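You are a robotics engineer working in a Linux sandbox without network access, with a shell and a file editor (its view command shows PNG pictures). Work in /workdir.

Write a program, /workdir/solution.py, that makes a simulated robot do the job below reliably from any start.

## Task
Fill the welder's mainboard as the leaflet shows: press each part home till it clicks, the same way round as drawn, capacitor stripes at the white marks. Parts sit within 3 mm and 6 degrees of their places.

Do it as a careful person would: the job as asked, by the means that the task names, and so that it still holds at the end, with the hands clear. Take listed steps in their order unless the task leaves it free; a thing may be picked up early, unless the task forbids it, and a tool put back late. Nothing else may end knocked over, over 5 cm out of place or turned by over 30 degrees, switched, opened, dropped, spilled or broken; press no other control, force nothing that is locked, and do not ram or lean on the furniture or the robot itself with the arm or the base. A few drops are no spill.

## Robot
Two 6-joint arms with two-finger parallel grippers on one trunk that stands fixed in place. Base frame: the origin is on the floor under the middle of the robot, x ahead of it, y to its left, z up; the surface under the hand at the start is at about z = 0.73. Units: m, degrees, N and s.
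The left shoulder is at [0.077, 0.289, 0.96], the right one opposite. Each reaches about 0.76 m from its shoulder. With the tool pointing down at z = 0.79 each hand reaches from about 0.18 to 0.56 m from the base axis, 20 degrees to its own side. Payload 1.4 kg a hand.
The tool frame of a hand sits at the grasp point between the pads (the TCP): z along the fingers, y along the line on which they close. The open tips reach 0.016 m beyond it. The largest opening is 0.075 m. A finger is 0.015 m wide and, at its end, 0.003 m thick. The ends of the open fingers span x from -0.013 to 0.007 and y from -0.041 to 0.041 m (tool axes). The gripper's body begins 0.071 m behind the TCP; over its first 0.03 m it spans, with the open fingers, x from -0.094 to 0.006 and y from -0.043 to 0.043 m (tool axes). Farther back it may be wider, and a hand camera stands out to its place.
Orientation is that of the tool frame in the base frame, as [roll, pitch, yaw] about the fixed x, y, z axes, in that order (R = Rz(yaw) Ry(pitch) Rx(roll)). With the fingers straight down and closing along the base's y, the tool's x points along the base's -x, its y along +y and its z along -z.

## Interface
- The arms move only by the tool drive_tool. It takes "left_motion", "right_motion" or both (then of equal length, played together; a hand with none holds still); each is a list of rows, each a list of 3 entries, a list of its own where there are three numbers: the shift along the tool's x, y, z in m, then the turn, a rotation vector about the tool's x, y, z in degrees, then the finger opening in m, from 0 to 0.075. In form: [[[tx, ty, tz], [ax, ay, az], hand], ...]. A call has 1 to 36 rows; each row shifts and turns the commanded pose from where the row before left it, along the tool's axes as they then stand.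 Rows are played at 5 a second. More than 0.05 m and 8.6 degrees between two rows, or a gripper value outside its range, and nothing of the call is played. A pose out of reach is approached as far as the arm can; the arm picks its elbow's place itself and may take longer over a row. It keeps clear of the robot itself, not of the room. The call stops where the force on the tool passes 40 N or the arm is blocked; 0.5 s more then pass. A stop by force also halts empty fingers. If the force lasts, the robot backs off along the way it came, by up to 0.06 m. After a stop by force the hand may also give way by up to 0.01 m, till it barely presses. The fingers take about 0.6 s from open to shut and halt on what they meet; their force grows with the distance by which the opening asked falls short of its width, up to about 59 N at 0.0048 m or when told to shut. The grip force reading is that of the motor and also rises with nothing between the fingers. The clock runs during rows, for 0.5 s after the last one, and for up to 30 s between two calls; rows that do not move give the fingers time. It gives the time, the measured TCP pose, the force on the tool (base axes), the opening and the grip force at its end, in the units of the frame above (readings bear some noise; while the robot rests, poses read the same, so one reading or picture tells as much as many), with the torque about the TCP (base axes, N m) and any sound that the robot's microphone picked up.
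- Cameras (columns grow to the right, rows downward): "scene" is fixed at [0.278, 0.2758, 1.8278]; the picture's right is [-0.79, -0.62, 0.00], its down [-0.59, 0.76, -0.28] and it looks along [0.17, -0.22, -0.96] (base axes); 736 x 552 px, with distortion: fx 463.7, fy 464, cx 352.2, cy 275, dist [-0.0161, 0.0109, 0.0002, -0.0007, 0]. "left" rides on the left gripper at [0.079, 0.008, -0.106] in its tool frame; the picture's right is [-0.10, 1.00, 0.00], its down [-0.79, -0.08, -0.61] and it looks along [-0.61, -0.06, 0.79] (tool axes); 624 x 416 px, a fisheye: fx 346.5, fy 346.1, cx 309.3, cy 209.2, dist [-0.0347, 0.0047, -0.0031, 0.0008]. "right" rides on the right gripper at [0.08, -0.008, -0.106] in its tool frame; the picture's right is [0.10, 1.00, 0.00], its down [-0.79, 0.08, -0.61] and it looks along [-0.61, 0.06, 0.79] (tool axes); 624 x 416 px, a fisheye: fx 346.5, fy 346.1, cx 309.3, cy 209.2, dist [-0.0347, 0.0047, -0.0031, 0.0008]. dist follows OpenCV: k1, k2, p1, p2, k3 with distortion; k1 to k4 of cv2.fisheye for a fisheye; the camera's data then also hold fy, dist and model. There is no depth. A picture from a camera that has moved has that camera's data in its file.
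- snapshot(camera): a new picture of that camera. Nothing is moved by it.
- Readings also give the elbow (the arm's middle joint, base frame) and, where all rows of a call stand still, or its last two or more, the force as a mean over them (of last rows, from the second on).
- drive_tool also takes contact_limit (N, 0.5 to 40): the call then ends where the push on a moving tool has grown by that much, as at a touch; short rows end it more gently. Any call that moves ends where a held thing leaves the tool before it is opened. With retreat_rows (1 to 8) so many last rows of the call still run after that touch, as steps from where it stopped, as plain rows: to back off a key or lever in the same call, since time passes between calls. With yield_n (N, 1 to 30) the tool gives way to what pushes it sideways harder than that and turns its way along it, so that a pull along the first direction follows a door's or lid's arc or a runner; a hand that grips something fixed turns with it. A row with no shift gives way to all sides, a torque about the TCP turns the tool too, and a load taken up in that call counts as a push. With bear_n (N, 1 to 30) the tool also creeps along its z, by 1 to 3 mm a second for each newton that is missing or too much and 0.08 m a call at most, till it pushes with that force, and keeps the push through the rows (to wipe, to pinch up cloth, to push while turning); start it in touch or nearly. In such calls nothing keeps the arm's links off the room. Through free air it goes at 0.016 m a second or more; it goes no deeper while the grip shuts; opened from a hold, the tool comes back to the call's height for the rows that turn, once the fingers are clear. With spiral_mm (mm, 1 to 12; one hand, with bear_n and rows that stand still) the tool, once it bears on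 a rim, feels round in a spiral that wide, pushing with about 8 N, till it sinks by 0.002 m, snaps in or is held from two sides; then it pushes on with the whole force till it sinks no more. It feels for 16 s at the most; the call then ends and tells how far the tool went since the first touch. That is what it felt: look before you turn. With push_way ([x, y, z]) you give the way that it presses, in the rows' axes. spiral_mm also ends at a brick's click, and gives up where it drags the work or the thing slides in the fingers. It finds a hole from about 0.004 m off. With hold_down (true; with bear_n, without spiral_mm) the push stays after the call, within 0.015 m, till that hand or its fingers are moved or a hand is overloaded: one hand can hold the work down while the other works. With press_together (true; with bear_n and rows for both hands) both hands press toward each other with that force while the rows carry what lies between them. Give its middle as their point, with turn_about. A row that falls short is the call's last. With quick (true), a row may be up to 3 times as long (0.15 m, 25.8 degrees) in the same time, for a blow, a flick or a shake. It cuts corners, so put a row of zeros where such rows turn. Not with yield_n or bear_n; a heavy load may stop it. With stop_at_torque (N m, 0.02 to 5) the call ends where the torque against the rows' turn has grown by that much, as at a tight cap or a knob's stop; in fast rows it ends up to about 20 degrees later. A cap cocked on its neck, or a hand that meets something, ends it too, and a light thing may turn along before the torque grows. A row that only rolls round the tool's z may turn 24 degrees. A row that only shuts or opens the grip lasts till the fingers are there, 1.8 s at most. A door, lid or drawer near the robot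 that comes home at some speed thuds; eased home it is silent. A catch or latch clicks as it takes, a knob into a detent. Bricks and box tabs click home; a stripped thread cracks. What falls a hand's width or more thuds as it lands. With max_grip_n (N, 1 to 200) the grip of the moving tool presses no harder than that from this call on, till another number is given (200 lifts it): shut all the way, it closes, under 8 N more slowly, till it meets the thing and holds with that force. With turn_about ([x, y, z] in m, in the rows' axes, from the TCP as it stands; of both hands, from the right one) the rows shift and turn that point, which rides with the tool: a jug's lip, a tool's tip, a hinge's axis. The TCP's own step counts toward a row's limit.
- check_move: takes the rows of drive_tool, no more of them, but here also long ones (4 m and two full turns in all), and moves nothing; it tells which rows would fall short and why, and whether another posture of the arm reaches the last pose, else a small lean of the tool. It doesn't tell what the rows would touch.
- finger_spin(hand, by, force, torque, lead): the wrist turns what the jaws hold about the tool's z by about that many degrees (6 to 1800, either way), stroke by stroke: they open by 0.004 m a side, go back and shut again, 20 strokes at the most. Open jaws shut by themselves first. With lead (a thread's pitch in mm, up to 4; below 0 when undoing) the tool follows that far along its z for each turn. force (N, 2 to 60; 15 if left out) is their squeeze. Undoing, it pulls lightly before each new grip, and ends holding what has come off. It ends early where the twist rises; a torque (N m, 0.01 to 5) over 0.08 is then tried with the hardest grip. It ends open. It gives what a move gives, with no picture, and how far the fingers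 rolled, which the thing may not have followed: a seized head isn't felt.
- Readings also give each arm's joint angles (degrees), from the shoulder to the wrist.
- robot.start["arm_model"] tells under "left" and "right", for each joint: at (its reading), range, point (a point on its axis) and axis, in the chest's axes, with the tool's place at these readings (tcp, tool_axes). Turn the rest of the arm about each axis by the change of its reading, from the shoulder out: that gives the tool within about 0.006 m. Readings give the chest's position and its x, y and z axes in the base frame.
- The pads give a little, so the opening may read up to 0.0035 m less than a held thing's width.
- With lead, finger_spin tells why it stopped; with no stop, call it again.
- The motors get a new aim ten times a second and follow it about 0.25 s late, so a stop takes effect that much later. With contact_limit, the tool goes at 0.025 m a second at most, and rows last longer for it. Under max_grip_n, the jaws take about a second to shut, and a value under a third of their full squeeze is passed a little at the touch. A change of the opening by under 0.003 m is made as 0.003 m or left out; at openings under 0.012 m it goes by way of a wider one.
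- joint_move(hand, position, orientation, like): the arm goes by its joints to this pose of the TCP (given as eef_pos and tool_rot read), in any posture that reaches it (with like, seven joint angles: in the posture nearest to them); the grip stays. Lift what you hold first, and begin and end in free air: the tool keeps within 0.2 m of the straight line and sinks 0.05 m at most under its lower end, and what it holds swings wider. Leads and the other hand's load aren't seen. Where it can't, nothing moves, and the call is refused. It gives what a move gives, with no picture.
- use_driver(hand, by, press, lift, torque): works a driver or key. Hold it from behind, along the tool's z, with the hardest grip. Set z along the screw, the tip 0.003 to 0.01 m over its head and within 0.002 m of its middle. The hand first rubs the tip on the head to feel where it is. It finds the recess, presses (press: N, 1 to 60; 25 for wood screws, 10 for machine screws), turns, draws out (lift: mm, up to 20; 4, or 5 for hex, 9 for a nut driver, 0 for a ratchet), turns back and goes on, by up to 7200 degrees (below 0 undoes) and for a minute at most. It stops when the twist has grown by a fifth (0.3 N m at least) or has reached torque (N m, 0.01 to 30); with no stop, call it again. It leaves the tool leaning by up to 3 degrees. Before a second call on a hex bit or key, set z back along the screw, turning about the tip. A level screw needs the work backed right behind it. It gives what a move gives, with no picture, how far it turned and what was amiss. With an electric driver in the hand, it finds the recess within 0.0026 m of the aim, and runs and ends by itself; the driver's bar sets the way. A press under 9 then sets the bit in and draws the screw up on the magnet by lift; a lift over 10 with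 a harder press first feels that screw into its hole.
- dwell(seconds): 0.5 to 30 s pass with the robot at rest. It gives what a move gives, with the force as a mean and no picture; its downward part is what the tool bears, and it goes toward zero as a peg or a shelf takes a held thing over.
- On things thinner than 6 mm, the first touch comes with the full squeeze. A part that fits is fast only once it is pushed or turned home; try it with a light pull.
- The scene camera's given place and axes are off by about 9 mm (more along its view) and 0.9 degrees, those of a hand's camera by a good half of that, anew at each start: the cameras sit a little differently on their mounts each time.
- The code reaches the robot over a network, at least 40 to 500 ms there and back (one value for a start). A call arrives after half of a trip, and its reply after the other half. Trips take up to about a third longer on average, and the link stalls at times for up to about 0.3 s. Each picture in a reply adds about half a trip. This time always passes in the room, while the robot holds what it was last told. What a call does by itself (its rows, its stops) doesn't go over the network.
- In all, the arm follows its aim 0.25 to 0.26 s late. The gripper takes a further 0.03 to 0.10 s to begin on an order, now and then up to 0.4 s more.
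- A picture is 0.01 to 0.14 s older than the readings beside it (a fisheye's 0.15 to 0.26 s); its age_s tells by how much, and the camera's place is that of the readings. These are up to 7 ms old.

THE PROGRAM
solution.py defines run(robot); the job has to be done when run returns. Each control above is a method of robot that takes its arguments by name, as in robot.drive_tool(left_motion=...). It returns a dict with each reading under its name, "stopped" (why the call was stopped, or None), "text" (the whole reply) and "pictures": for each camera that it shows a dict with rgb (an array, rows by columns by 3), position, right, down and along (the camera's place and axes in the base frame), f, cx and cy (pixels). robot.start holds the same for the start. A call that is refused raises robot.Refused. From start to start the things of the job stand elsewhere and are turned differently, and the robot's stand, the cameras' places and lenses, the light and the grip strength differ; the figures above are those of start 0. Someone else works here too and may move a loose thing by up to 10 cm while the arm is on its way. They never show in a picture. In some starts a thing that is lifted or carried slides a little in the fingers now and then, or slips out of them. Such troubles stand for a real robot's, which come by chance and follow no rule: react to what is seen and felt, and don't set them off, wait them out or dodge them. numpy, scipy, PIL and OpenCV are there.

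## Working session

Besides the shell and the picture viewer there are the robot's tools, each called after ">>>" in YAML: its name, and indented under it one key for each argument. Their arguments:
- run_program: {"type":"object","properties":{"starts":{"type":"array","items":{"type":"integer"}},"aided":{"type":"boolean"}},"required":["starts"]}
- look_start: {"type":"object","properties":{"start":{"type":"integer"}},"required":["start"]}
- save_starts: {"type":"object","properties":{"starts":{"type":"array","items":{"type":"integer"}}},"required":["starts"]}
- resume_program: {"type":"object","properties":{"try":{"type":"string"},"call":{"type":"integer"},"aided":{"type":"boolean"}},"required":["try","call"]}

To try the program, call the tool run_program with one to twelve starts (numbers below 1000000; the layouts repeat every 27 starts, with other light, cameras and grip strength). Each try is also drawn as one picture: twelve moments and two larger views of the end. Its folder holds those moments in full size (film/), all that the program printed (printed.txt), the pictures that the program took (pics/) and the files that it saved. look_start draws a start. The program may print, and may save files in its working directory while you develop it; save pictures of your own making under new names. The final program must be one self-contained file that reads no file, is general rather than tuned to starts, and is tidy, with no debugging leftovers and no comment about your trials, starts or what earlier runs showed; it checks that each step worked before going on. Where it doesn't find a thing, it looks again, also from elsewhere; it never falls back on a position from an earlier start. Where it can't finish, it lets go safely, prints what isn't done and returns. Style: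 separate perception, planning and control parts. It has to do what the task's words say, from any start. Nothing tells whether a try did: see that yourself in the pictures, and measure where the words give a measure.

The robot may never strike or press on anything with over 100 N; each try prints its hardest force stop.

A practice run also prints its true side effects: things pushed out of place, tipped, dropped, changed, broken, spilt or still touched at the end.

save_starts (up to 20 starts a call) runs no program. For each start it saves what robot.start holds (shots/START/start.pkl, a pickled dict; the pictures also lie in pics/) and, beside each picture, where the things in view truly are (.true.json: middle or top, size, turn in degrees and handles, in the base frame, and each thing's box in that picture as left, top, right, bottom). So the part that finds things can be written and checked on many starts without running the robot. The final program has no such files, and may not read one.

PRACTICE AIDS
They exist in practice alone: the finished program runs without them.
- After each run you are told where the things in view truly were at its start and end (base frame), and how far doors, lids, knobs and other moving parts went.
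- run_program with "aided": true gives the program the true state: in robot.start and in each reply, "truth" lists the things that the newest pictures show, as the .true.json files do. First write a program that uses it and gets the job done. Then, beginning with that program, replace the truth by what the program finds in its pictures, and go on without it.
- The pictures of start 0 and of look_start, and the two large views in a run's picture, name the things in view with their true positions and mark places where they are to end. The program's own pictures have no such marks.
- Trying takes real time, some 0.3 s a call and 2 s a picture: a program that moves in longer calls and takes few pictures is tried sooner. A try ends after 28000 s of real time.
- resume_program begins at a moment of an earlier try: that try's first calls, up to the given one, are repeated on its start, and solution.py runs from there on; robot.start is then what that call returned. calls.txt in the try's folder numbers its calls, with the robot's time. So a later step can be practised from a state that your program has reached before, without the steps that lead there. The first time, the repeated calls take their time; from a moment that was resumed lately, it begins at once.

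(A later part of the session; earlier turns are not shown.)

>>> run_program:
  starts: [81,108,135,111,112,113,114,116,117,118,122,126]
  aided: true

```text
start 81: the program ran to its end; ended at 1307 s after 714 calls; force stops 0; side effects: none; picture: runs/026_start81/film.png
truly, at the start (base frame, m): bus capacitor middle [0.546, 0.264, 0.755], turned -77.0 degrees; bus capacitor middle [0.67, 0.212, 0.755], turned -53.0 degrees; bus capacitor middle [0.564, 0.36, 0.755], turned -100.0 degrees; bus capacitor middle [0.558, 0.471, 0.755], turned -115.0 degrees; auxiliary transformer middle [0.532, -0.234, 0.751], turned -78.0 degrees; mains choke middle [0.661, -0.194, 0.753], turned -91.0 degrees; plug-in relay middle [0.398, 0.205, 0.747], turned -120.0 degrees; plug-in relay middle [0.368, 0.284, 0.747], turned -96.0 degrees; diode bridge middle [0.462, 0.386, 0.739], turned -110.0 degrees; clip-on heat sink middle [0.402, -0.161, 0.748], turned -86.0 degrees; clip-on heat sink middle [0.418, -0.315, 0.748], turned -100.0 degrees; gate driver card middle [0.368, -0.359, 0.752], turned -54.0 degrees; gate driver card middle [0.579, -0.382, 0.752], turned -83.0 degrees; board fuse middle [0.465, 0.319, 0.735], turned -112.0 degrees; board fuse middle [0.44, 0.242, 0.735], turned -84.0 degrees; fuse cover middle [0.422, 0.464, 0.742], turned -81.0 degrees
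truly, at the end (base frame, m): bus capacitor middle [0.594, 0.002, 0.785], turned -92.0 degrees; bus capacitor middle [0.594, 0.158, 0.785], turned -91.0 degrees; bus capacitor middle [0.594, 0.054, 0.785], turned -90.0 degrees; bus capacitor middle [0.594, 0.106, 0.785], turned -90.0 degrees; auxiliary transformer middle [0.594, -0.058, 0.783], turned -91.0 degrees; mains choke middle [0.594, -0.118, 0.784], turned -91.0 degrees; plug-in relay middle [0.532, 0.16, 0.778], turned -90.0 degrees; plug-in relay middle [0.532, 0.112, 0.778], turned -89.0 degrees; diode bridge middle [0.532, 0.06, 0.771], turned -90.0 degrees; clip-on heat sink middle [0.532, -0.04, 0.778], turned -90.0 degrees; clip-on heat sink middle [0.532, 0.008, 0.778], turned -90.0 degrees; gate driver card middle [0.504, -0.106, 0.783], turned -91.0 degrees; gate driver card middle [0.544, -0.106, 0.783], turned -90.0 degrees; board fuse middle [0.482, 0.151, 0.771], turned -90.0 degrees; board fuse middle [0.455, 0.151, 0.771], turned -90.0 degrees; fuse cover middle [0.468, 0.15, 0.772], turned -90.0 degrees
All parts are seated.
cpu 124 T1:mishap:<run_path>.Dropped C2:mishap:<run_path>.Halted

start 108: the program ran to its end; ended at 1200 s after 673 calls; force stops 0; side effects: none; picture: runs/026_start108/film.png
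truly, at the start (base frame, m): bus capacitor middle [0.546, 0.264, 0.755], turned -77.0 degrees; bus capacitor middle [0.67, 0.212, 0.755], turned -53.0 degrees; bus capacitor middle [0.564, 0.36, 0.755], turned -100.0 degrees; bus capacitor middle [0.558, 0.471, 0.755], turned -115.0 degrees; auxiliary transformer middle [0.532, -0.234, 0.751], turned -78.0 degrees; mains choke middle [0.661, -0.194, 0.753], turned -91.0 degrees; plug-in relay middle [0.398, 0.205, 0.747], turned -120.0 degrees; plug-in relay middle [0.368, 0.284, 0.747], turned -96.0 degrees; diode bridge middle [0.462, 0.386, 0.739], turned -110.0 degrees; clip-on heat sink middle [0.402, -0.161, 0.748], turned -86.0 degrees; clip-on heat sink middle [0.418, -0.315, 0.748], turned -100.0 degrees; gate driver card middle [0.368, -0.359, 0.752], turned -54.0 degrees; gate driver card middle [0.579, -0.382, 0.752], turned -83.0 degrees; board fuse middle [0.465, 0.319, 0.735], turned -112.0 degrees; board fuse middle [0.44, 0.242, 0.735], turned -84.0 degrees; fuse cover middle [0.422, 0.464, 0.742], turned -81.0 degrees
truly, at the end (base frame, m): bus capacitor middle [0.594, 0.002, 0.785], turned -91.0 degrees; bus capacitor middle [0.594, 0.158, 0.785], turned -91.0 degrees; bus capacitor middle [0.594, 0.054, 0.785], turned -91.0 degrees; bus capacitor middle [0.594, 0.106, 0.785], turned -88.0 degrees; auxiliary transformer middle [0.594, -0.058, 0.783], turned -90.0 degrees; mains choke middle [0.594, -0.118, 0.784], turned -90.0 degrees; plug-in relay middle [0.532, 0.16, 0.778], turned -92.0 degrees; plug-in relay middle [0.532, 0.112, 0.778], turned -90.0 degrees; diode bridge middle [0.532, 0.06, 0.771], turned -90.0 degrees; clip-on heat sink middle [0.532, -0.04, 0.778], turned -90.0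 degrees; clip-on heat sink middle [0.532, 0.008, 0.778], turned -90.0 degrees; gate driver card middle [0.504, -0.106, 0.783], turned -91.0 degrees; gate driver card middle [0.544, -0.106, 0.783], turned -91.0 degrees; board fuse middle [0.482, 0.151, 0.771], turned -90.0 degrees; board fuse middle [0.455, 0.151, 0.771], turned -90.0 degrees; fuse cover middle [0.468, 0.15, 0.772], turned -90.0 degrees
All parts are seated.
cpu 128

start 135: the program ran to its end; ended at 1470 s after 689 calls; force stops 0; side effects: none; picture: runs/026_start135/film.png
truly, at the start (base frame, m): bus capacitor middle [0.546, 0.264, 0.755], turned -77.0 degrees; bus capacitor middle [0.67, 0.212, 0.755], turned -53.0 degrees; bus capacitor middle [0.564, 0.36, 0.755], turned -100.0 degrees; bus capacitor middle [0.558, 0.471, 0.755], turned -115.0 degrees; auxiliary transformer middle [0.532, -0.234, 0.751], turned -78.0 degrees; mains choke middle [0.661, -0.194, 0.753], turned -91.0 degrees; plug-in relay middle [0.398, 0.205, 0.747], turned -120.0 degrees; plug-in relay middle [0.368, 0.284, 0.747], turned -96.0 degrees; diode bridge middle [0.462, 0.386, 0.739], turned -110.0 degrees; clip-on heat sink middle [0.402, -0.161, 0.748], turned -86.0 degrees; clip-on heat sink middle [0.418, -0.315, 0.748], turned -100.0 degrees; gate driver card middle [0.368, -0.359, 0.752], turned -54.0 degrees; gate driver card middle [0.579, -0.382, 0.752], turned -83.0 degrees; board fuse middle [0.465, 0.319, 0.735], turned -112.0 degrees; board fuse middle [0.44, 0.242, 0.735], turned -84.0 degrees; fuse cover middle [0.422, 0.464, 0.742], turned -81.0 degrees
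truly, at the end (base frame, m): bus capacitor middle [0.594, 0.002, 0.785], turned -91.0 degrees; bus capacitor middle [0.594, 0.158, 0.785], turned -90.0 degrees; bus capacitor middle [0.595, 0.106, 0.785], turned -90.0 degrees; bus capacitor middle [0.594, 0.054, 0.785], turned -91.0 degrees; auxiliary transformer middle [0.594, -0.058, 0.783], turned -91.0 degrees; mains choke middle [0.594, -0.118, 0.784], turned -89.0 degrees; plug-in relay middle [0.532, 0.16, 0.778], turned -91.0 degrees; plug-in relay middle [0.532, 0.112, 0.778], turned -89.0 degrees; diode bridge middle [0.532, 0.06, 0.771], turned -90.0 degrees; clip-on heat sink middle [0.532, -0.04, 0.778], turned -90.0 degrees; clip-on heat sink middle [0.532, 0.008, 0.778], turned -90.0 degrees; gate driver card middle [0.504, -0.106, 0.783], turned -90.0 degrees; gate driver card middle [0.544, -0.106, 0.783], turned -91.0 degrees; board fuse middle [0.455, 0.151, 0.772], turned -90.0 degrees; board fuse middle [0.482, 0.151, 0.772], turned -90.0 degrees; fuse cover middle [0.468, 0.15, 0.772], turned -90.0 degrees
All parts are seated.
cpu 121

start 111: the program ran to its end; ended at 1440 s after 731 calls; force stops 0; side effects: none; picture: runs/026_start111/film.png
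truly, at the start (base frame, m): bus capacitor middle [0.602, 0.265, 0.755], turned -125.0 degrees; bus capacitor middle [0.618, 0.353, 0.755], turned -55.0 degrees; bus capacitor middle [0.52, 0.38, 0.755], turned -73.0 degrees; bus capacitor middle [0.624, 0.474, 0.755], turned -106.0 degrees; auxiliary transformer middle [0.591, -0.248, 0.751], turned -112.0 degrees; mains choke middle [0.659, -0.327, 0.753], turned -88.0 degrees; plug-in relay middle [0.474, 0.259, 0.747], turned -62.0 degrees; plug-in relay middle [0.477, 0.323, 0.747], turned -83.0 degrees; diode bridge middle [0.31, 0.384, 0.739], turned -112.0 degrees; clip-on heat sink middle [0.381, -0.224, 0.748], turned -64.0 degrees; clip-on heat sink middle [0.433, -0.271, 0.748], turned -68.0 degrees; gate driver card middle [0.528, -0.266, 0.752], turned -111.0 degrees; gate driver card middle [0.571, -0.369, 0.752], turned -89.0 degrees; board fuse middle [0.52, 0.279, 0.735], turned -67.0 degrees; board fuse middle [0.402, 0.356, 0.735], turned -67.0 degrees; fuse cover middle [0.519, 0.449, 0.742], turned -87.0 degrees
truly, at the end (base frame, m): bus capacitor middle [0.594, 0.054, 0.785], turned -90.0 degrees; bus capacitor middle [0.594, 0.106, 0.785], turned -90.0 degrees; bus capacitor middle [0.594, 0.002, 0.785], turned -92.0 degrees; bus capacitor middle [0.594, 0.158, 0.785], turned -90.0 degrees; auxiliary transformer middle [0.594, -0.058, 0.783], turned -91.0 degrees; mains choke middle [0.594, -0.118, 0.784], turned -91.0 degrees; plug-in relay middle [0.532, 0.16, 0.778], turned -90.0 degrees; plug-in relay middle [0.532, 0.112, 0.778], turned -90.0 degrees; diode bridge middle [0.532, 0.06, 0.771], turned -90.0 degrees; clip-on heat sink middle [0.532, -0.04, 0.778], turned -90.0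 degrees; clip-on heat sink middle [0.532, 0.008, 0.778], turned -90.0 degrees; gate driver card middle [0.504, -0.106, 0.783], turned -91.0 degrees; gate driver card middle [0.544, -0.106, 0.783], turned -91.0 degrees; board fuse middle [0.455, 0.151, 0.772], turned -90.0 degrees; board fuse middle [0.482, 0.151, 0.771], turned -90.0 degrees; fuse cover middle [0.468, 0.15, 0.772], turned -90.0 degrees
All parts are seated.
cpu 144 C5:put:back

start 112: the program ran to its end; ended at 1257 s after 642 calls; force stops 1, the hardest at 40 N; side effects: none; picture: runs/026_start112/film.png
truly, at the start (base frame, m): bus capacitor middle [0.573, 0.232, 0.755], turned -79.0 degrees; bus capacitor middle [0.654, 0.267, 0.755], turned -65.0 degrees; bus capacitor middle [0.541, 0.399, 0.755], turned -92.0 degrees; bus capacitor middle [0.601, 0.404, 0.755], turned -126.0 degrees; auxiliary transformer middle [0.6, -0.22, 0.751], turned -96.0 degrees; mains choke middle [0.543, -0.311, 0.753], turned -101.0 degrees; plug-in relay middle [0.4, 0.192, 0.747], turned -94.0 degrees; plug-in relay middle [0.572, 0.334, 0.747], turned -76.0 degrees; diode bridge middle [0.424, 0.385, 0.739], turned -96.0 degrees; clip-on heat sink middle [0.438, -0.255, 0.748], turned -110.0 degrees; clip-on heat sink middle [0.493, -0.324, 0.748], turned -92.0 degrees; gate driver card middle [0.448, -0.316, 0.752], turned -68.0 degrees; gate driver card middle [0.526, -0.418, 0.752], turned -66.0 degrees; board fuse middle [0.313, 0.178, 0.735], turned -111.0 degrees; board fuse middle [0.377, 0.262, 0.735], turned -92.0 degrees; fuse cover middle [0.481, 0.496, 0.742], turned -105.0 degrees
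truly, at the end (base frame, m): bus capacitor middle [0.594, 0.002, 0.785], turned -91.0 degrees; bus capacitor middle [0.594, 0.158, 0.785], turned -91.0 degrees; bus capacitor middle [0.594, 0.054, 0.785], turned -90.0 degrees; bus capacitor middle [0.594, 0.106, 0.785], turned -90.0 degrees; auxiliary transformer middle [0.594, -0.058, 0.783], turned -91.0 degrees; mains choke middle [0.594, -0.118, 0.784], turned -90.0 degrees; plug-in relay middle [0.532, 0.16, 0.778], turned -89.0 degrees; plug-in relay middle [0.532, 0.112, 0.778], turned -90.0 degrees; diode bridge middle [0.532, 0.06, 0.771], turned -90.0 degrees; clip-on heat sink middle [0.532, 0.008, 0.778], turned -89.0 degrees; clip-on heat sink middle [0.532, -0.04, 0.778], turned -90.0 degrees; gate driver card middle [0.504, -0.106, 0.783], turned -91.0 degrees; gate driver card middle [0.544, -0.106, 0.783], turned -91.0 degrees; board fuse middle [0.455, 0.151, 0.771], turned -90.0 degrees; board fuse middle [0.482, 0.151, 0.771], turned -90.0 degrees; fuse cover middle [0.468, 0.15, 0.772], turned -90.0 degrees
All parts are seated.
cpu 105

start 113: the program ran to its end; ended at 1181 s after 682 calls; force stops 0; side effects: none; picture: runs/026_start113/film.png
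truly, at the start (base frame, m): bus capacitor middle [0.579, 0.24, 0.755], turned -72.0 degrees; bus capacitor middle [0.586, 0.305, 0.755], turned -123.0 degrees; bus capacitor middle [0.547, 0.367, 0.755], turned -81.0 degrees; bus capacitor middle [0.563, 0.509, 0.755], turned -124.0 degrees; auxiliary transformer middle [0.65, -0.253, 0.751], turned -128.0 degrees; mains choke middle [0.578, -0.295, 0.753], turned -70.0 degrees; plug-in relay middle [0.504, 0.272, 0.747], turned -91.0 degrees; plug-in relay middle [0.47, 0.324, 0.747], turned -93.0 degrees; diode bridge middle [0.481, 0.398, 0.739], turned -114.0 degrees; clip-on heat sink middle [0.578, -0.202, 0.748], turned -128.0 degrees; clip-on heat sink middle [0.526, -0.295, 0.748], turned -97.0 degrees; gate driver card middle [0.464, -0.338, 0.752], turned -86.0 degrees; gate driver card middle [0.538, -0.433, 0.752], turned -89.0 degrees; board fuse middle [0.38, 0.273, 0.735], turned -129.0 degrees; board fuse middle [0.34, 0.335, 0.735], turned -99.0 degrees; fuse cover middle [0.385, 0.415, 0.742], turned -78.0 degrees
truly, at the end (base frame, m): bus capacitor middle [0.595, 0.106, 0.785], turned -90.0 degrees; bus capacitor middle [0.594, 0.054, 0.785], turned -90.0 degrees; bus capacitor middle [0.594, 0.002, 0.785], turned -90.0 degrees; bus capacitor middle [0.595, 0.158, 0.785], turned -90.0 degrees; auxiliary transformer middle [0.594, -0.058, 0.783], turned -91.0 degrees; mains choke middle [0.594, -0.118, 0.784], turned -91.0 degrees; plug-in relay middle [0.532, 0.112, 0.778], turned -90.0 degrees; plug-in relay middle [0.532, 0.16, 0.778], turned -91.0 degrees; diode bridge middle [0.532, 0.06, 0.771], turned -90.0 degrees; clip-on heat sink middle [0.532, -0.04, 0.778], turned -90.0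 degrees; clip-on heat sink middle [0.532, 0.008, 0.778], turned -90.0 degrees; gate driver card middle [0.504, -0.106, 0.783], turned -91.0 degrees; gate driver card middle [0.544, -0.106, 0.783], turned -91.0 degrees; board fuse middle [0.455, 0.151, 0.771], turned -90.0 degrees; board fuse middle [0.482, 0.151, 0.771], turned -90.0 degrees; fuse cover middle [0.468, 0.15, 0.772], turned -90.0 degrees
All parts are seated.
cpu 111 C6:1

start 114: the program ran to its end; ended at 1474 s after 654 calls; force stops 1, the hardest at 40 N; side effects: none; picture: runs/026_start114/film.png
truly, at the start (base frame, m): bus capacitor middle [0.606, 0.257, 0.755], turned -110.0 degrees; bus capacitor middle [0.56, 0.353, 0.755], turned -73.0 degrees; bus capacitor middle [0.502, 0.405, 0.755], turned -87.0 degrees; bus capacitor middle [0.584, 0.498, 0.755], turned -80.0 degrees; auxiliary transformer middle [0.541, -0.247, 0.751], turned -100.0 degrees; mains choke middle [0.603, -0.23, 0.753], turned -113.0 degrees; plug-in relay middle [0.503, 0.227, 0.747], turned -90.0 degrees; plug-in relay middle [0.478, 0.287, 0.747], turned -117.0 degrees; diode bridge middle [0.542, 0.286, 0.739], turned -122.0 degrees; clip-on heat sink middle [0.42, -0.25, 0.748], turned -83.0 degrees; clip-on heat sink middle [0.595, -0.31, 0.748], turned -100.0 degrees; gate driver card middle [0.465, -0.292, 0.752], turned -71.0 degrees; gate driver card middle [0.467, -0.365, 0.752], turned -113.0 degrees; board fuse middle [0.346, 0.152, 0.735], turned -54.0 degrees; board fuse middle [0.413, 0.344, 0.735], turned -102.0 degrees; fuse cover middle [0.378, 0.479, 0.742], turned -114.0 degrees
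truly, at the end (base frame, m): bus capacitor middle [0.594, 0.106, 0.785], turned -90.0 degrees; bus capacitor middle [0.594, 0.054, 0.785], turned -91.0 degrees; bus capacitor middle [0.594, 0.002, 0.785], turned -90.0 degrees; bus capacitor middle [0.594, 0.158, 0.785], turned -90.0 degrees; auxiliary transformer middle [0.594, -0.058, 0.783], turned -91.0 degrees; mains choke middle [0.594, -0.118, 0.784], turned -89.0 degrees; plug-in relay middle [0.532, 0.16, 0.778], turned -90.0 degrees; plug-in relay middle [0.532, 0.112, 0.778], turned -90.0 degrees; diode bridge middle [0.532, 0.06, 0.771], turned -90.0 degrees; clip-on heat sink middle [0.532, 0.008, 0.778], turned -90.0 degrees; clip-on heat sink middle [0.532, -0.04, 0.778], turned -90.0 degrees; gate driver card middle [0.544, -0.106, 0.783], turned -90.0 degrees; gate driver card middle [0.504, -0.106, 0.783], turned -90.0 degrees; board fuse middle [0.455, 0.151, 0.771], turned -90.0 degrees; board fuse middle [0.482, 0.151, 0.772], turned -90.0 degrees; fuse cover middle [0.468, 0.15, 0.772], turned -90.0 degrees
All parts are seated.
cpu 129

start 116: the program ran to its end; ended at 1344 s after 661 calls; force stops 0; side effects: none; picture: runs/026_start116/film.png
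truly, at the start (base frame, m): bus capacitor middle [0.556, 0.268, 0.755], turned -99.0 degrees; bus capacitor middle [0.668, 0.341, 0.755], turned -76.0 degrees; bus capacitor middle [0.545, 0.328, 0.755], turned -99.0 degrees; bus capacitor middle [0.62, 0.484, 0.755], turned -103.0 degrees; auxiliary transformer middle [0.57, -0.227, 0.751], turned -53.0 degrees; mains choke middle [0.608, -0.291, 0.753], turned -113.0 degrees; plug-in relay middle [0.503, 0.264, 0.747], turned -114.0 degrees; plug-in relay middle [0.595, 0.334, 0.747], turned -79.0 degrees; diode bridge middle [0.363, 0.263, 0.739], turned -50.0 degrees; clip-on heat sink middle [0.392, -0.202, 0.748], turned -88.0 degrees; clip-on heat sink middle [0.434, -0.314, 0.748], turned -96.0 degrees; gate driver card middle [0.35, -0.391, 0.752], turned -81.0 degrees; gate driver card middle [0.486, -0.265, 0.752], turned -116.0 degrees; board fuse middle [0.384, 0.204, 0.735], turned -100.0 degrees; board fuse middle [0.487, 0.337, 0.735], turned -68.0 degrees; fuse cover middle [0.538, 0.444, 0.742], turned -96.0 degrees
truly, at the end (base frame, m): bus capacitor middle [0.594, 0.054, 0.785], turned -89.0 degrees; bus capacitor middle [0.594, 0.158, 0.785], turned -89.0 degrees; bus capacitor middle [0.594, 0.002, 0.785], turned -91.0 degrees; bus capacitor middle [0.594, 0.106, 0.785], turned -90.0 degrees; auxiliary transformer middle [0.594, -0.058, 0.783], turned -90.0 degrees; mains choke middle [0.594, -0.118, 0.784], turned -90.0 degrees; plug-in relay middle [0.532, 0.112, 0.778], turned -90.0 degrees; plug-in relay middle [0.532, 0.16, 0.778], turned -91.0 degrees; diode bridge middle [0.532, 0.06, 0.771], turned -90.0 degrees; clip-on heat sink middle [0.532, 0.008, 0.778], turned -90.0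 degrees; clip-on heat sink middle [0.532, -0.04, 0.778], turned -90.0 degrees; gate driver card middle [0.504, -0.106, 0.783], turned -91.0 degrees; gate driver card middle [0.544, -0.106, 0.783], turned -91.0 degrees; board fuse middle [0.482, 0.151, 0.771], turned -90.0 degrees; board fuse middle [0.455, 0.151, 0.771], turned -90.0 degrees; fuse cover middle [0.468, 0.15, 0.772], turned -90.0 degrees
All parts are seated.
cpu 132

start 117: the program ran to its end; ended at 1180 s after 690 calls; force stops 0; side effects: none; picture: runs/026_start117/film.png
truly, at the start (base frame, m): bus capacitor middle [0.62, 0.266, 0.755], turned -118.0 degrees; bus capacitor middle [0.676, 0.206, 0.755], turned -80.0 degrees; bus capacitor middle [0.503, 0.383, 0.755], turned -67.0 degrees; bus capacitor middle [0.575, 0.507, 0.755], turned -97.0 degrees; auxiliary transformer middle [0.624, -0.199, 0.751], turned -119.0 degrees; mains choke middle [0.609, -0.336, 0.753], turned -61.0 degrees; plug-in relay middle [0.402, 0.179, 0.747], turned -119.0 degrees; plug-in relay middle [0.575, 0.344, 0.747], turned -57.0 degrees; diode bridge middle [0.543, 0.268, 0.739], turned -107.0 degrees; clip-on heat sink middle [0.542, -0.256, 0.748], turned -114.0 degrees; clip-on heat sink middle [0.469, -0.302, 0.748], turned -86.0 degrees; gate driver card middle [0.416, -0.302, 0.752], turned -90.0 degrees; gate driver card middle [0.638, -0.401, 0.752], turned -110.0 degrees; board fuse middle [0.301, 0.134, 0.735], turned -60.0 degrees; board fuse middle [0.331, 0.3, 0.735], turned -118.0 degrees; fuse cover middle [0.501, 0.485, 0.742], turned -78.0 degrees
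truly, at the end (base frame, m): bus capacitor middle [0.594, 0.106, 0.785], turned -90.0 degrees; bus capacitor middle [0.595, 0.158, 0.785], turned -90.0 degrees; bus capacitor middle [0.594, 0.054, 0.785], turned -89.0 degrees; bus capacitor middle [0.594, 0.002, 0.785], turned -90.0 degrees; auxiliary transformer middle [0.594, -0.058, 0.783], turned -91.0 degrees; mains choke middle [0.594, -0.118, 0.784], turned -90.0 degrees; plug-in relay middle [0.532, 0.16, 0.778], turned -89.0 degrees; plug-in relay middle [0.532, 0.112, 0.778], turned -90.0 degrees; diode bridge middle [0.532, 0.06, 0.771], turned -90.0 degrees; clip-on heat sink middle [0.532, 0.008, 0.778], turned -89.0 degrees; clip-on heat sink middle [0.532, -0.04, 0.778], turned -90.0 degrees; gate driver card middle [0.544, -0.106, 0.783], turned -90.0 degrees; gate driver card middle [0.504, -0.106, 0.783], turned -90.0 degrees; board fuse middle [0.455, 0.151, 0.771], turned -90.0 degrees; board fuse middle [0.482, 0.151, 0.771], turned -90.0 degrees; fuse cover middle [0.468, 0.15, 0.772], turned -90.0 degrees
All parts are seated.
cpu 117 C4:mishap:<run_path>.Dropped

start 118: the program ran to its end; ended at 1155 s after 682 calls; force stops 1, the hardest at 40 N; side effects: none; picture: runs/026_start118/film.png
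truly, at the start (base frame, m): bus capacitor middle [0.629, 0.257, 0.755], turned -85.0 degrees; bus capacitor middle [0.57, 0.281, 0.755], turned -78.0 degrees; bus capacitor middle [0.583, 0.386, 0.755], turned -76.0 degrees; bus capacitor middle [0.521, 0.388, 0.755], turned -65.0 degrees; auxiliary transformer middle [0.632, -0.255, 0.751], turned -125.0 degrees; mains choke middle [0.591, -0.336, 0.753], turned -116.0 degrees; plug-in relay middle [0.41, 0.171, 0.747], turned -89.0 degrees; plug-in relay middle [0.516, 0.313, 0.747], turned -66.0 degrees; diode bridge middle [0.385, 0.348, 0.739], turned -108.0 degrees; clip-on heat sink middle [0.516, -0.232, 0.748], turned -74.0 degrees; clip-on heat sink middle [0.475, -0.248, 0.748], turned -88.0 degrees; gate driver card middle [0.419, -0.267, 0.752], turned -92.0 degrees; gate driver card middle [0.541, -0.329, 0.752], turned -111.0 degrees; board fuse middle [0.352, 0.176, 0.735], turned -102.0 degrees; board fuse middle [0.462, 0.312, 0.735], turned -71.0 degrees; fuse cover middle [0.56, 0.479, 0.742], turned -119.0 degrees
truly, at the end (base frame, m): bus capacitor middle [0.595, 0.158, 0.785], turned -89.0 degrees; bus capacitor middle [0.594, 0.002, 0.785], turned -90.0 degrees; bus capacitor middle [0.595, 0.054, 0.785], turned -90.0 degrees; bus capacitor middle [0.594, 0.106, 0.785], turned -90.0 degrees; auxiliary transformer middle [0.594, -0.058, 0.783], turned -91.0 degrees; mains choke middle [0.594, -0.118, 0.784], turned -90.0 degrees; plug-in relay middle [0.532, 0.16, 0.778], turned -90.0 degrees; plug-in relay middle [0.532, 0.112, 0.778], turned -90.0 degrees; diode bridge middle [0.532, 0.06, 0.771], turned -90.0 degrees; clip-on heat sink middle [0.532, -0.04, 0.778], turned -90.0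 degrees; clip-on heat sink middle [0.532, 0.008, 0.778], turned -90.0 degrees; gate driver card middle [0.544, -0.106, 0.783], turned -91.0 degrees; gate driver card middle [0.504, -0.106, 0.783], turned -91.0 degrees; board fuse middle [0.455, 0.151, 0.771], turned -90.0 degrees; board fuse middle [0.482, 0.151, 0.772], turned -90.0 degrees; fuse cover middle [0.468, 0.15, 0.772], turned -90.0 degrees
All parts are seated.
cpu 129

start 122: the program ran to its end; ended at 1176 s after 667 calls; force stops 0; side effects: none; picture: runs/026_start122/film.png
truly, at the start (base frame, m): bus capacitor middle [0.669, 0.217, 0.755], turned -108.0 degrees; bus capacitor middle [0.65, 0.303, 0.755], turned -58.0 degrees; bus capacitor middle [0.633, 0.383, 0.755], turned -86.0 degrees; bus capacitor middle [0.522, 0.42, 0.755], turned -87.0 degrees; auxiliary transformer middle [0.6, -0.201, 0.751], turned -121.0 degrees; mains choke middle [0.633, -0.294, 0.753], turned -79.0 degrees; plug-in relay middle [0.577, 0.245, 0.747], turned -70.0 degrees; plug-in relay middle [0.367, 0.3, 0.747], turned -94.0 degrees; diode bridge middle [0.371, 0.399, 0.739], turned -76.0 degrees; clip-on heat sink middle [0.477, -0.235, 0.748], turned -97.0 degrees; clip-on heat sink middle [0.356, -0.166, 0.748], turned -94.0 degrees; gate driver card middle [0.425, -0.259, 0.752], turned -51.0 degrees; gate driver card middle [0.594, -0.301, 0.752], turned -86.0 degrees; board fuse middle [0.469, 0.255, 0.735], turned -71.0 degrees; board fuse middle [0.541, 0.359, 0.735], turned -100.0 degrees; fuse cover middle [0.429, 0.474, 0.742], turned -114.0 degrees
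truly, at the end (base frame, m): bus capacitor middle [0.594, 0.158, 0.785], turned -90.0 degrees; bus capacitor middle [0.595, 0.106, 0.785], turned -90.0 degrees; bus capacitor middle [0.595, 0.054, 0.785], turned -90.0 degrees; bus capacitor middle [0.594, 0.002, 0.785], turned -91.0 degrees; auxiliary transformer middle [0.594, -0.058, 0.783], turned -91.0 degrees; mains choke middle [0.594, -0.118, 0.784], turned -90.0 degrees; plug-in relay middle [0.532, 0.16, 0.778], turned -91.0 degrees; plug-in relay middle [0.532, 0.112, 0.778], turned -90.0 degrees; diode bridge middle [0.532, 0.06, 0.771], turned -90.0 degrees; clip-on heat sink middle [0.532, -0.04, 0.778], turned -90.0 degrees; clip-on heat sink middle [0.532, 0.008, 0.778], turned -90.0 degrees; gate driver card middle [0.544, -0.106, 0.783], turned -91.0 degrees; gate driver card middle [0.504, -0.106, 0.783], turned -91.0 degrees; board fuse middle [0.482, 0.151, 0.771], turned -90.0 degrees; board fuse middle [0.455, 0.151, 0.771], turned -90.0 degrees; fuse cover middle [0.468, 0.15, 0.772], turned -90.0 degrees
All parts are seated.
cpu 110

start 126: the program ran to its end; ended at 1282 s after 681 calls; force stops 0; side effects: none; picture: runs/026_start126/film.png
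truly, at the start (base frame, m): bus capacitor middle [0.543, 0.26, 0.755], turned -106.0 degrees; bus capacitor middle [0.61, 0.351, 0.755], turned -58.0 degrees; bus capacitor middle [0.61, 0.425, 0.755], turned -119.0 degrees; bus capacitor middle [0.484, 0.404, 0.755], turned -75.0 degrees; auxiliary transformer middle [0.664, -0.214, 0.751], turned -93.0 degrees; mains choke middle [0.57, -0.238, 0.753], turned -94.0 degrees; plug-in relay middle [0.378, 0.172, 0.747], turned -129.0 degrees; plug-in relay middle [0.477, 0.32, 0.747], turned -98.0 degrees; diode bridge middle [0.32, 0.31, 0.739], turned -116.0 degrees; clip-on heat sink middle [0.52, -0.191, 0.748], turned -91.0 degrees; clip-on heat sink middle [0.509, -0.272, 0.748], turned -53.0 degrees; gate driver card middle [0.608, -0.3, 0.752], turned -77.0 degrees; gate driver card middle [0.585, -0.395, 0.752], turned -67.0 degrees; board fuse middle [0.491, 0.267, 0.735], turned -98.0 degrees; board fuse middle [0.54, 0.333, 0.735], turned -108.0 degrees; fuse cover middle [0.368, 0.498, 0.742], turned -102.0 degrees
truly, at the end (base frame, m): bus capacitor middle [0.594, 0.054, 0.785], turned -90.0 degrees; bus capacitor middle [0.594, 0.106, 0.785], turned -89.0 degrees; bus capacitor middle [0.594, 0.158, 0.785], turned -90.0 degrees; bus capacitor middle [0.594, 0.002, 0.785], turned -91.0 degrees; auxiliary transformer middle [0.594, -0.058, 0.783], turned -91.0 degrees; mains choke middle [0.594, -0.118, 0.784], turned -90.0 degrees; plug-in relay middle [0.532, 0.16, 0.778], turned -90.0 degrees; plug-in relay middle [0.532, 0.112, 0.778], turned -90.0 degrees; diode bridge middle [0.532, 0.06, 0.771], turned -90.0 degrees; clip-on heat sink middle [0.532, -0.04, 0.778], turned -90.0 degrees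; clip-on heat sink middle [0.532, 0.008, 0.778], turned -90.0 degrees; gate driver card middle [0.504, -0.106, 0.783], turned -90.0 degrees; gate driver card middle [0.544, -0.106, 0.783], turned -90.0 degrees; board fuse middle [0.455, 0.151, 0.771], turned -90.0 degrees; board fuse middle [0.482, 0.151, 0.772], turned -90.0 degrees; fuse cover middle [0.468, 0.15, 0.772], turned -90.0 degrees
All parts are seated.
cpu 105
```

```bash
cd /workdir/runs; ls 026_start81; grep -n -B12 -A12 "mishap" 026_start81/say.txt | cut -c1-200 | head -90
```

```text
calls.txt
film
film.png
log.pkl
pics
printed.txt
say.txt
solution.py
234- 518 F19    [-0.5 -8.6 -1.2] [-1.4  0.2  0.6]   F23.6
235- 519 heard  snap
236- 519 !! stopped in row 7 (right hand): the arm was blocked; the commanded pose is now the measured one [] 
237- 519 F25    [-2.6 -4.2  2.2] [-0.2  0.6  0.5]  SNAP F2.5
238- 520 RESULT L1 0
239- 523 out of step [-0.1 -0.8  1.  -1.6  0.  -0. ]
240- 525 PLAN T1 right tilt 40 side 1 cost 2.0 [ 0.534 -0.228  0.728] 
241- 527 look True True [] [ 0.6  0.3  0.7  0.5 -0.4  0.2] 0.95
242- 529 down [ -2.   -1.3 -41.3  -0.2   0.3  -0.2] [ 0.3 -0.5 -0.5  0.1 -0.4 -0.3] 0.94
243- 532 down [-1.  -0.2 -5.1  0.2  0.1 -0. ] [-0.4  0.1  0.6  0.4 -0.4 -0. ] 0.95
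244- 534 shut 43.5 44.0 [-1.6 -0.8 -0.8  0.1  0.1 -0.1]
245- 535 !! stopped in row 8 (right hand): the held thing left the tool; the commanded pose is now the measured one [] 
246: 538 RESULT T1 mishap <run_path>.Dropped
247- 541 search right (0.43, 0.2, 0.95, -25, 8) [('transformer', array([ 0.54 , -0.228,  0.727]), -77, 0.98)]
248- 541 PLAN T1 right tilt 35 side 1 cost 4.8 [ 0.54  -0.228  0.727] 
249- 543 look True True [] [-1.8  1.1  1.4 -0.2 -0.4 -0.7] 0.95
250- 545 down [  0.6  -0.4 -39.8  -0.    0.   -0.1] [ 0.8  0.1 -0.5  0.1 -0.5 -0.2] 0.94
251- 547 down [ 0.4  0.3 -3.4  0.2  0.2  0.3] [-0.8  0.3  0.5  0.1 -0.1 -0.1] 0.95
252- 549 shut 43.5 44.0 [-0.9  0.3 -0.2 -0.   0.2  0.1]
253- 554 hover  [-3.  -3.5 22.6] [-6.   3.7  0.5] b0.75 p0.86 -0.2  
254- 556 hover  [-3.8 -4.3 12.1] [-6.   4.6  0.9] b0.76 p0.85 -0.3  
255- 561 aim    [-3.7 -5.1  4.9] [-6.3  4.7  0. ]   
256- 563 touch  [-4.  -6.3  2.7] [-6.5  4.6  0.1]   
257- 566 sweep  [-0.8  0.8  0.3] [-6.1  4.7  0.5] b0.75 p0.83 -0.3  
258- 567 F6     [-1.9  0.3  1.7] [-0.3 -0.   0.3]   F4.8
--
290- 632 F13    [ 2.  -3.3 -1.1] [-0.5 -0.1 -0.3]   F14.0
291- 633 heard  snap
292- 633 !! stopped in row 7 (left hand): the arm was blocked; the commanded pose is now the measured one [] 
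293- 633 F19    [ 2.2 -1.3 -0.2] [ 0.2 -0.1 -0.2]  SNAP F2.4
294- 634 RESULT C3 0
295- 638 PLAN C2 left tilt 35 side 0 cost 1.1 [0.547 0.477 0.729] 
296- 640 look True True [] [ 0.5 -0.4 -1.   0.4 -0.1  1.6] 0.97
297- 642 down [ -1.3   0.6 -38.5   0.1  -0.1   0. ] [-0.2  0.8  1.3  0.1  0.4 -0.1] 0.94
298- 644 down [-1.9  0.4 -4.1 -0.2  0.3  0.3] [-0.7  0.4 -0.9 -0.  -0.   0.2] 0.94
299- 646 shut 33.8 35.0 [ 0.4 -0.5 -0.2 -0.3 -0.6 -0.4]
300- 648 heard  thud
301- 648 !! stopped in row 11 (left hand): the held thing left the tool; the commanded pose is now the measured one [] 
302: 648 RESULT C2 mishap <run_path>.Halted
303- 653 search left (0.43, 0.2, 0.95, -25, 8) [('capacitor', array([0.563, 0.282, 0.729]), -122, 0.98)]
304- 653 PLAN C2 left tilt 35 side 0 cost 2.8 [0.563 0.282 0.729] 
305- 655 look True True [] [-1.1 -1.1  0.1 -0.1 -0.   2.1] 0.93
306- 657 down [ -0.4   2.2 -38.9  -0.3  -0.3   0.3] [0.8 0.6 0.2 0.2 0.5 0.1] 0.95
307- 660 down [ 0.5 -1.3 -2.3 -0.3 -0.3 -0.1] [-1.4  0.2 -0.5  0.2  0.4 -0.3] 0.92
308- 662 shut 33.5 35.0 [-0.2 -0.1 -0.1  0.2 -0.2  0.4]
309- 667 hover  [-1.  -3.7 26.5] [-4.9 -0.3  0.3] b0.82 p0.94 -0.5  
310- 669 hover  [ 0.1 -2.4 13.8] [-5.9  0.  -0.3] b0.79 p0.90 -0.2  
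311- 670 aim    [ 0.  -4.1  9.7] [-6.4 -0.  -0. ]   
312- 672 touch  [-0.3 -5.2  2.5] [-6.9  0.   0. ]   
313- 674 sweep  [0.6 1.1 3.7] [-6.8  0.  -0.5] b0.77 p0.90 -0.1  
314- 675 F6     [1.4 0.  4.5] [-0.1 -0.1 -0.1]   F4.1
```

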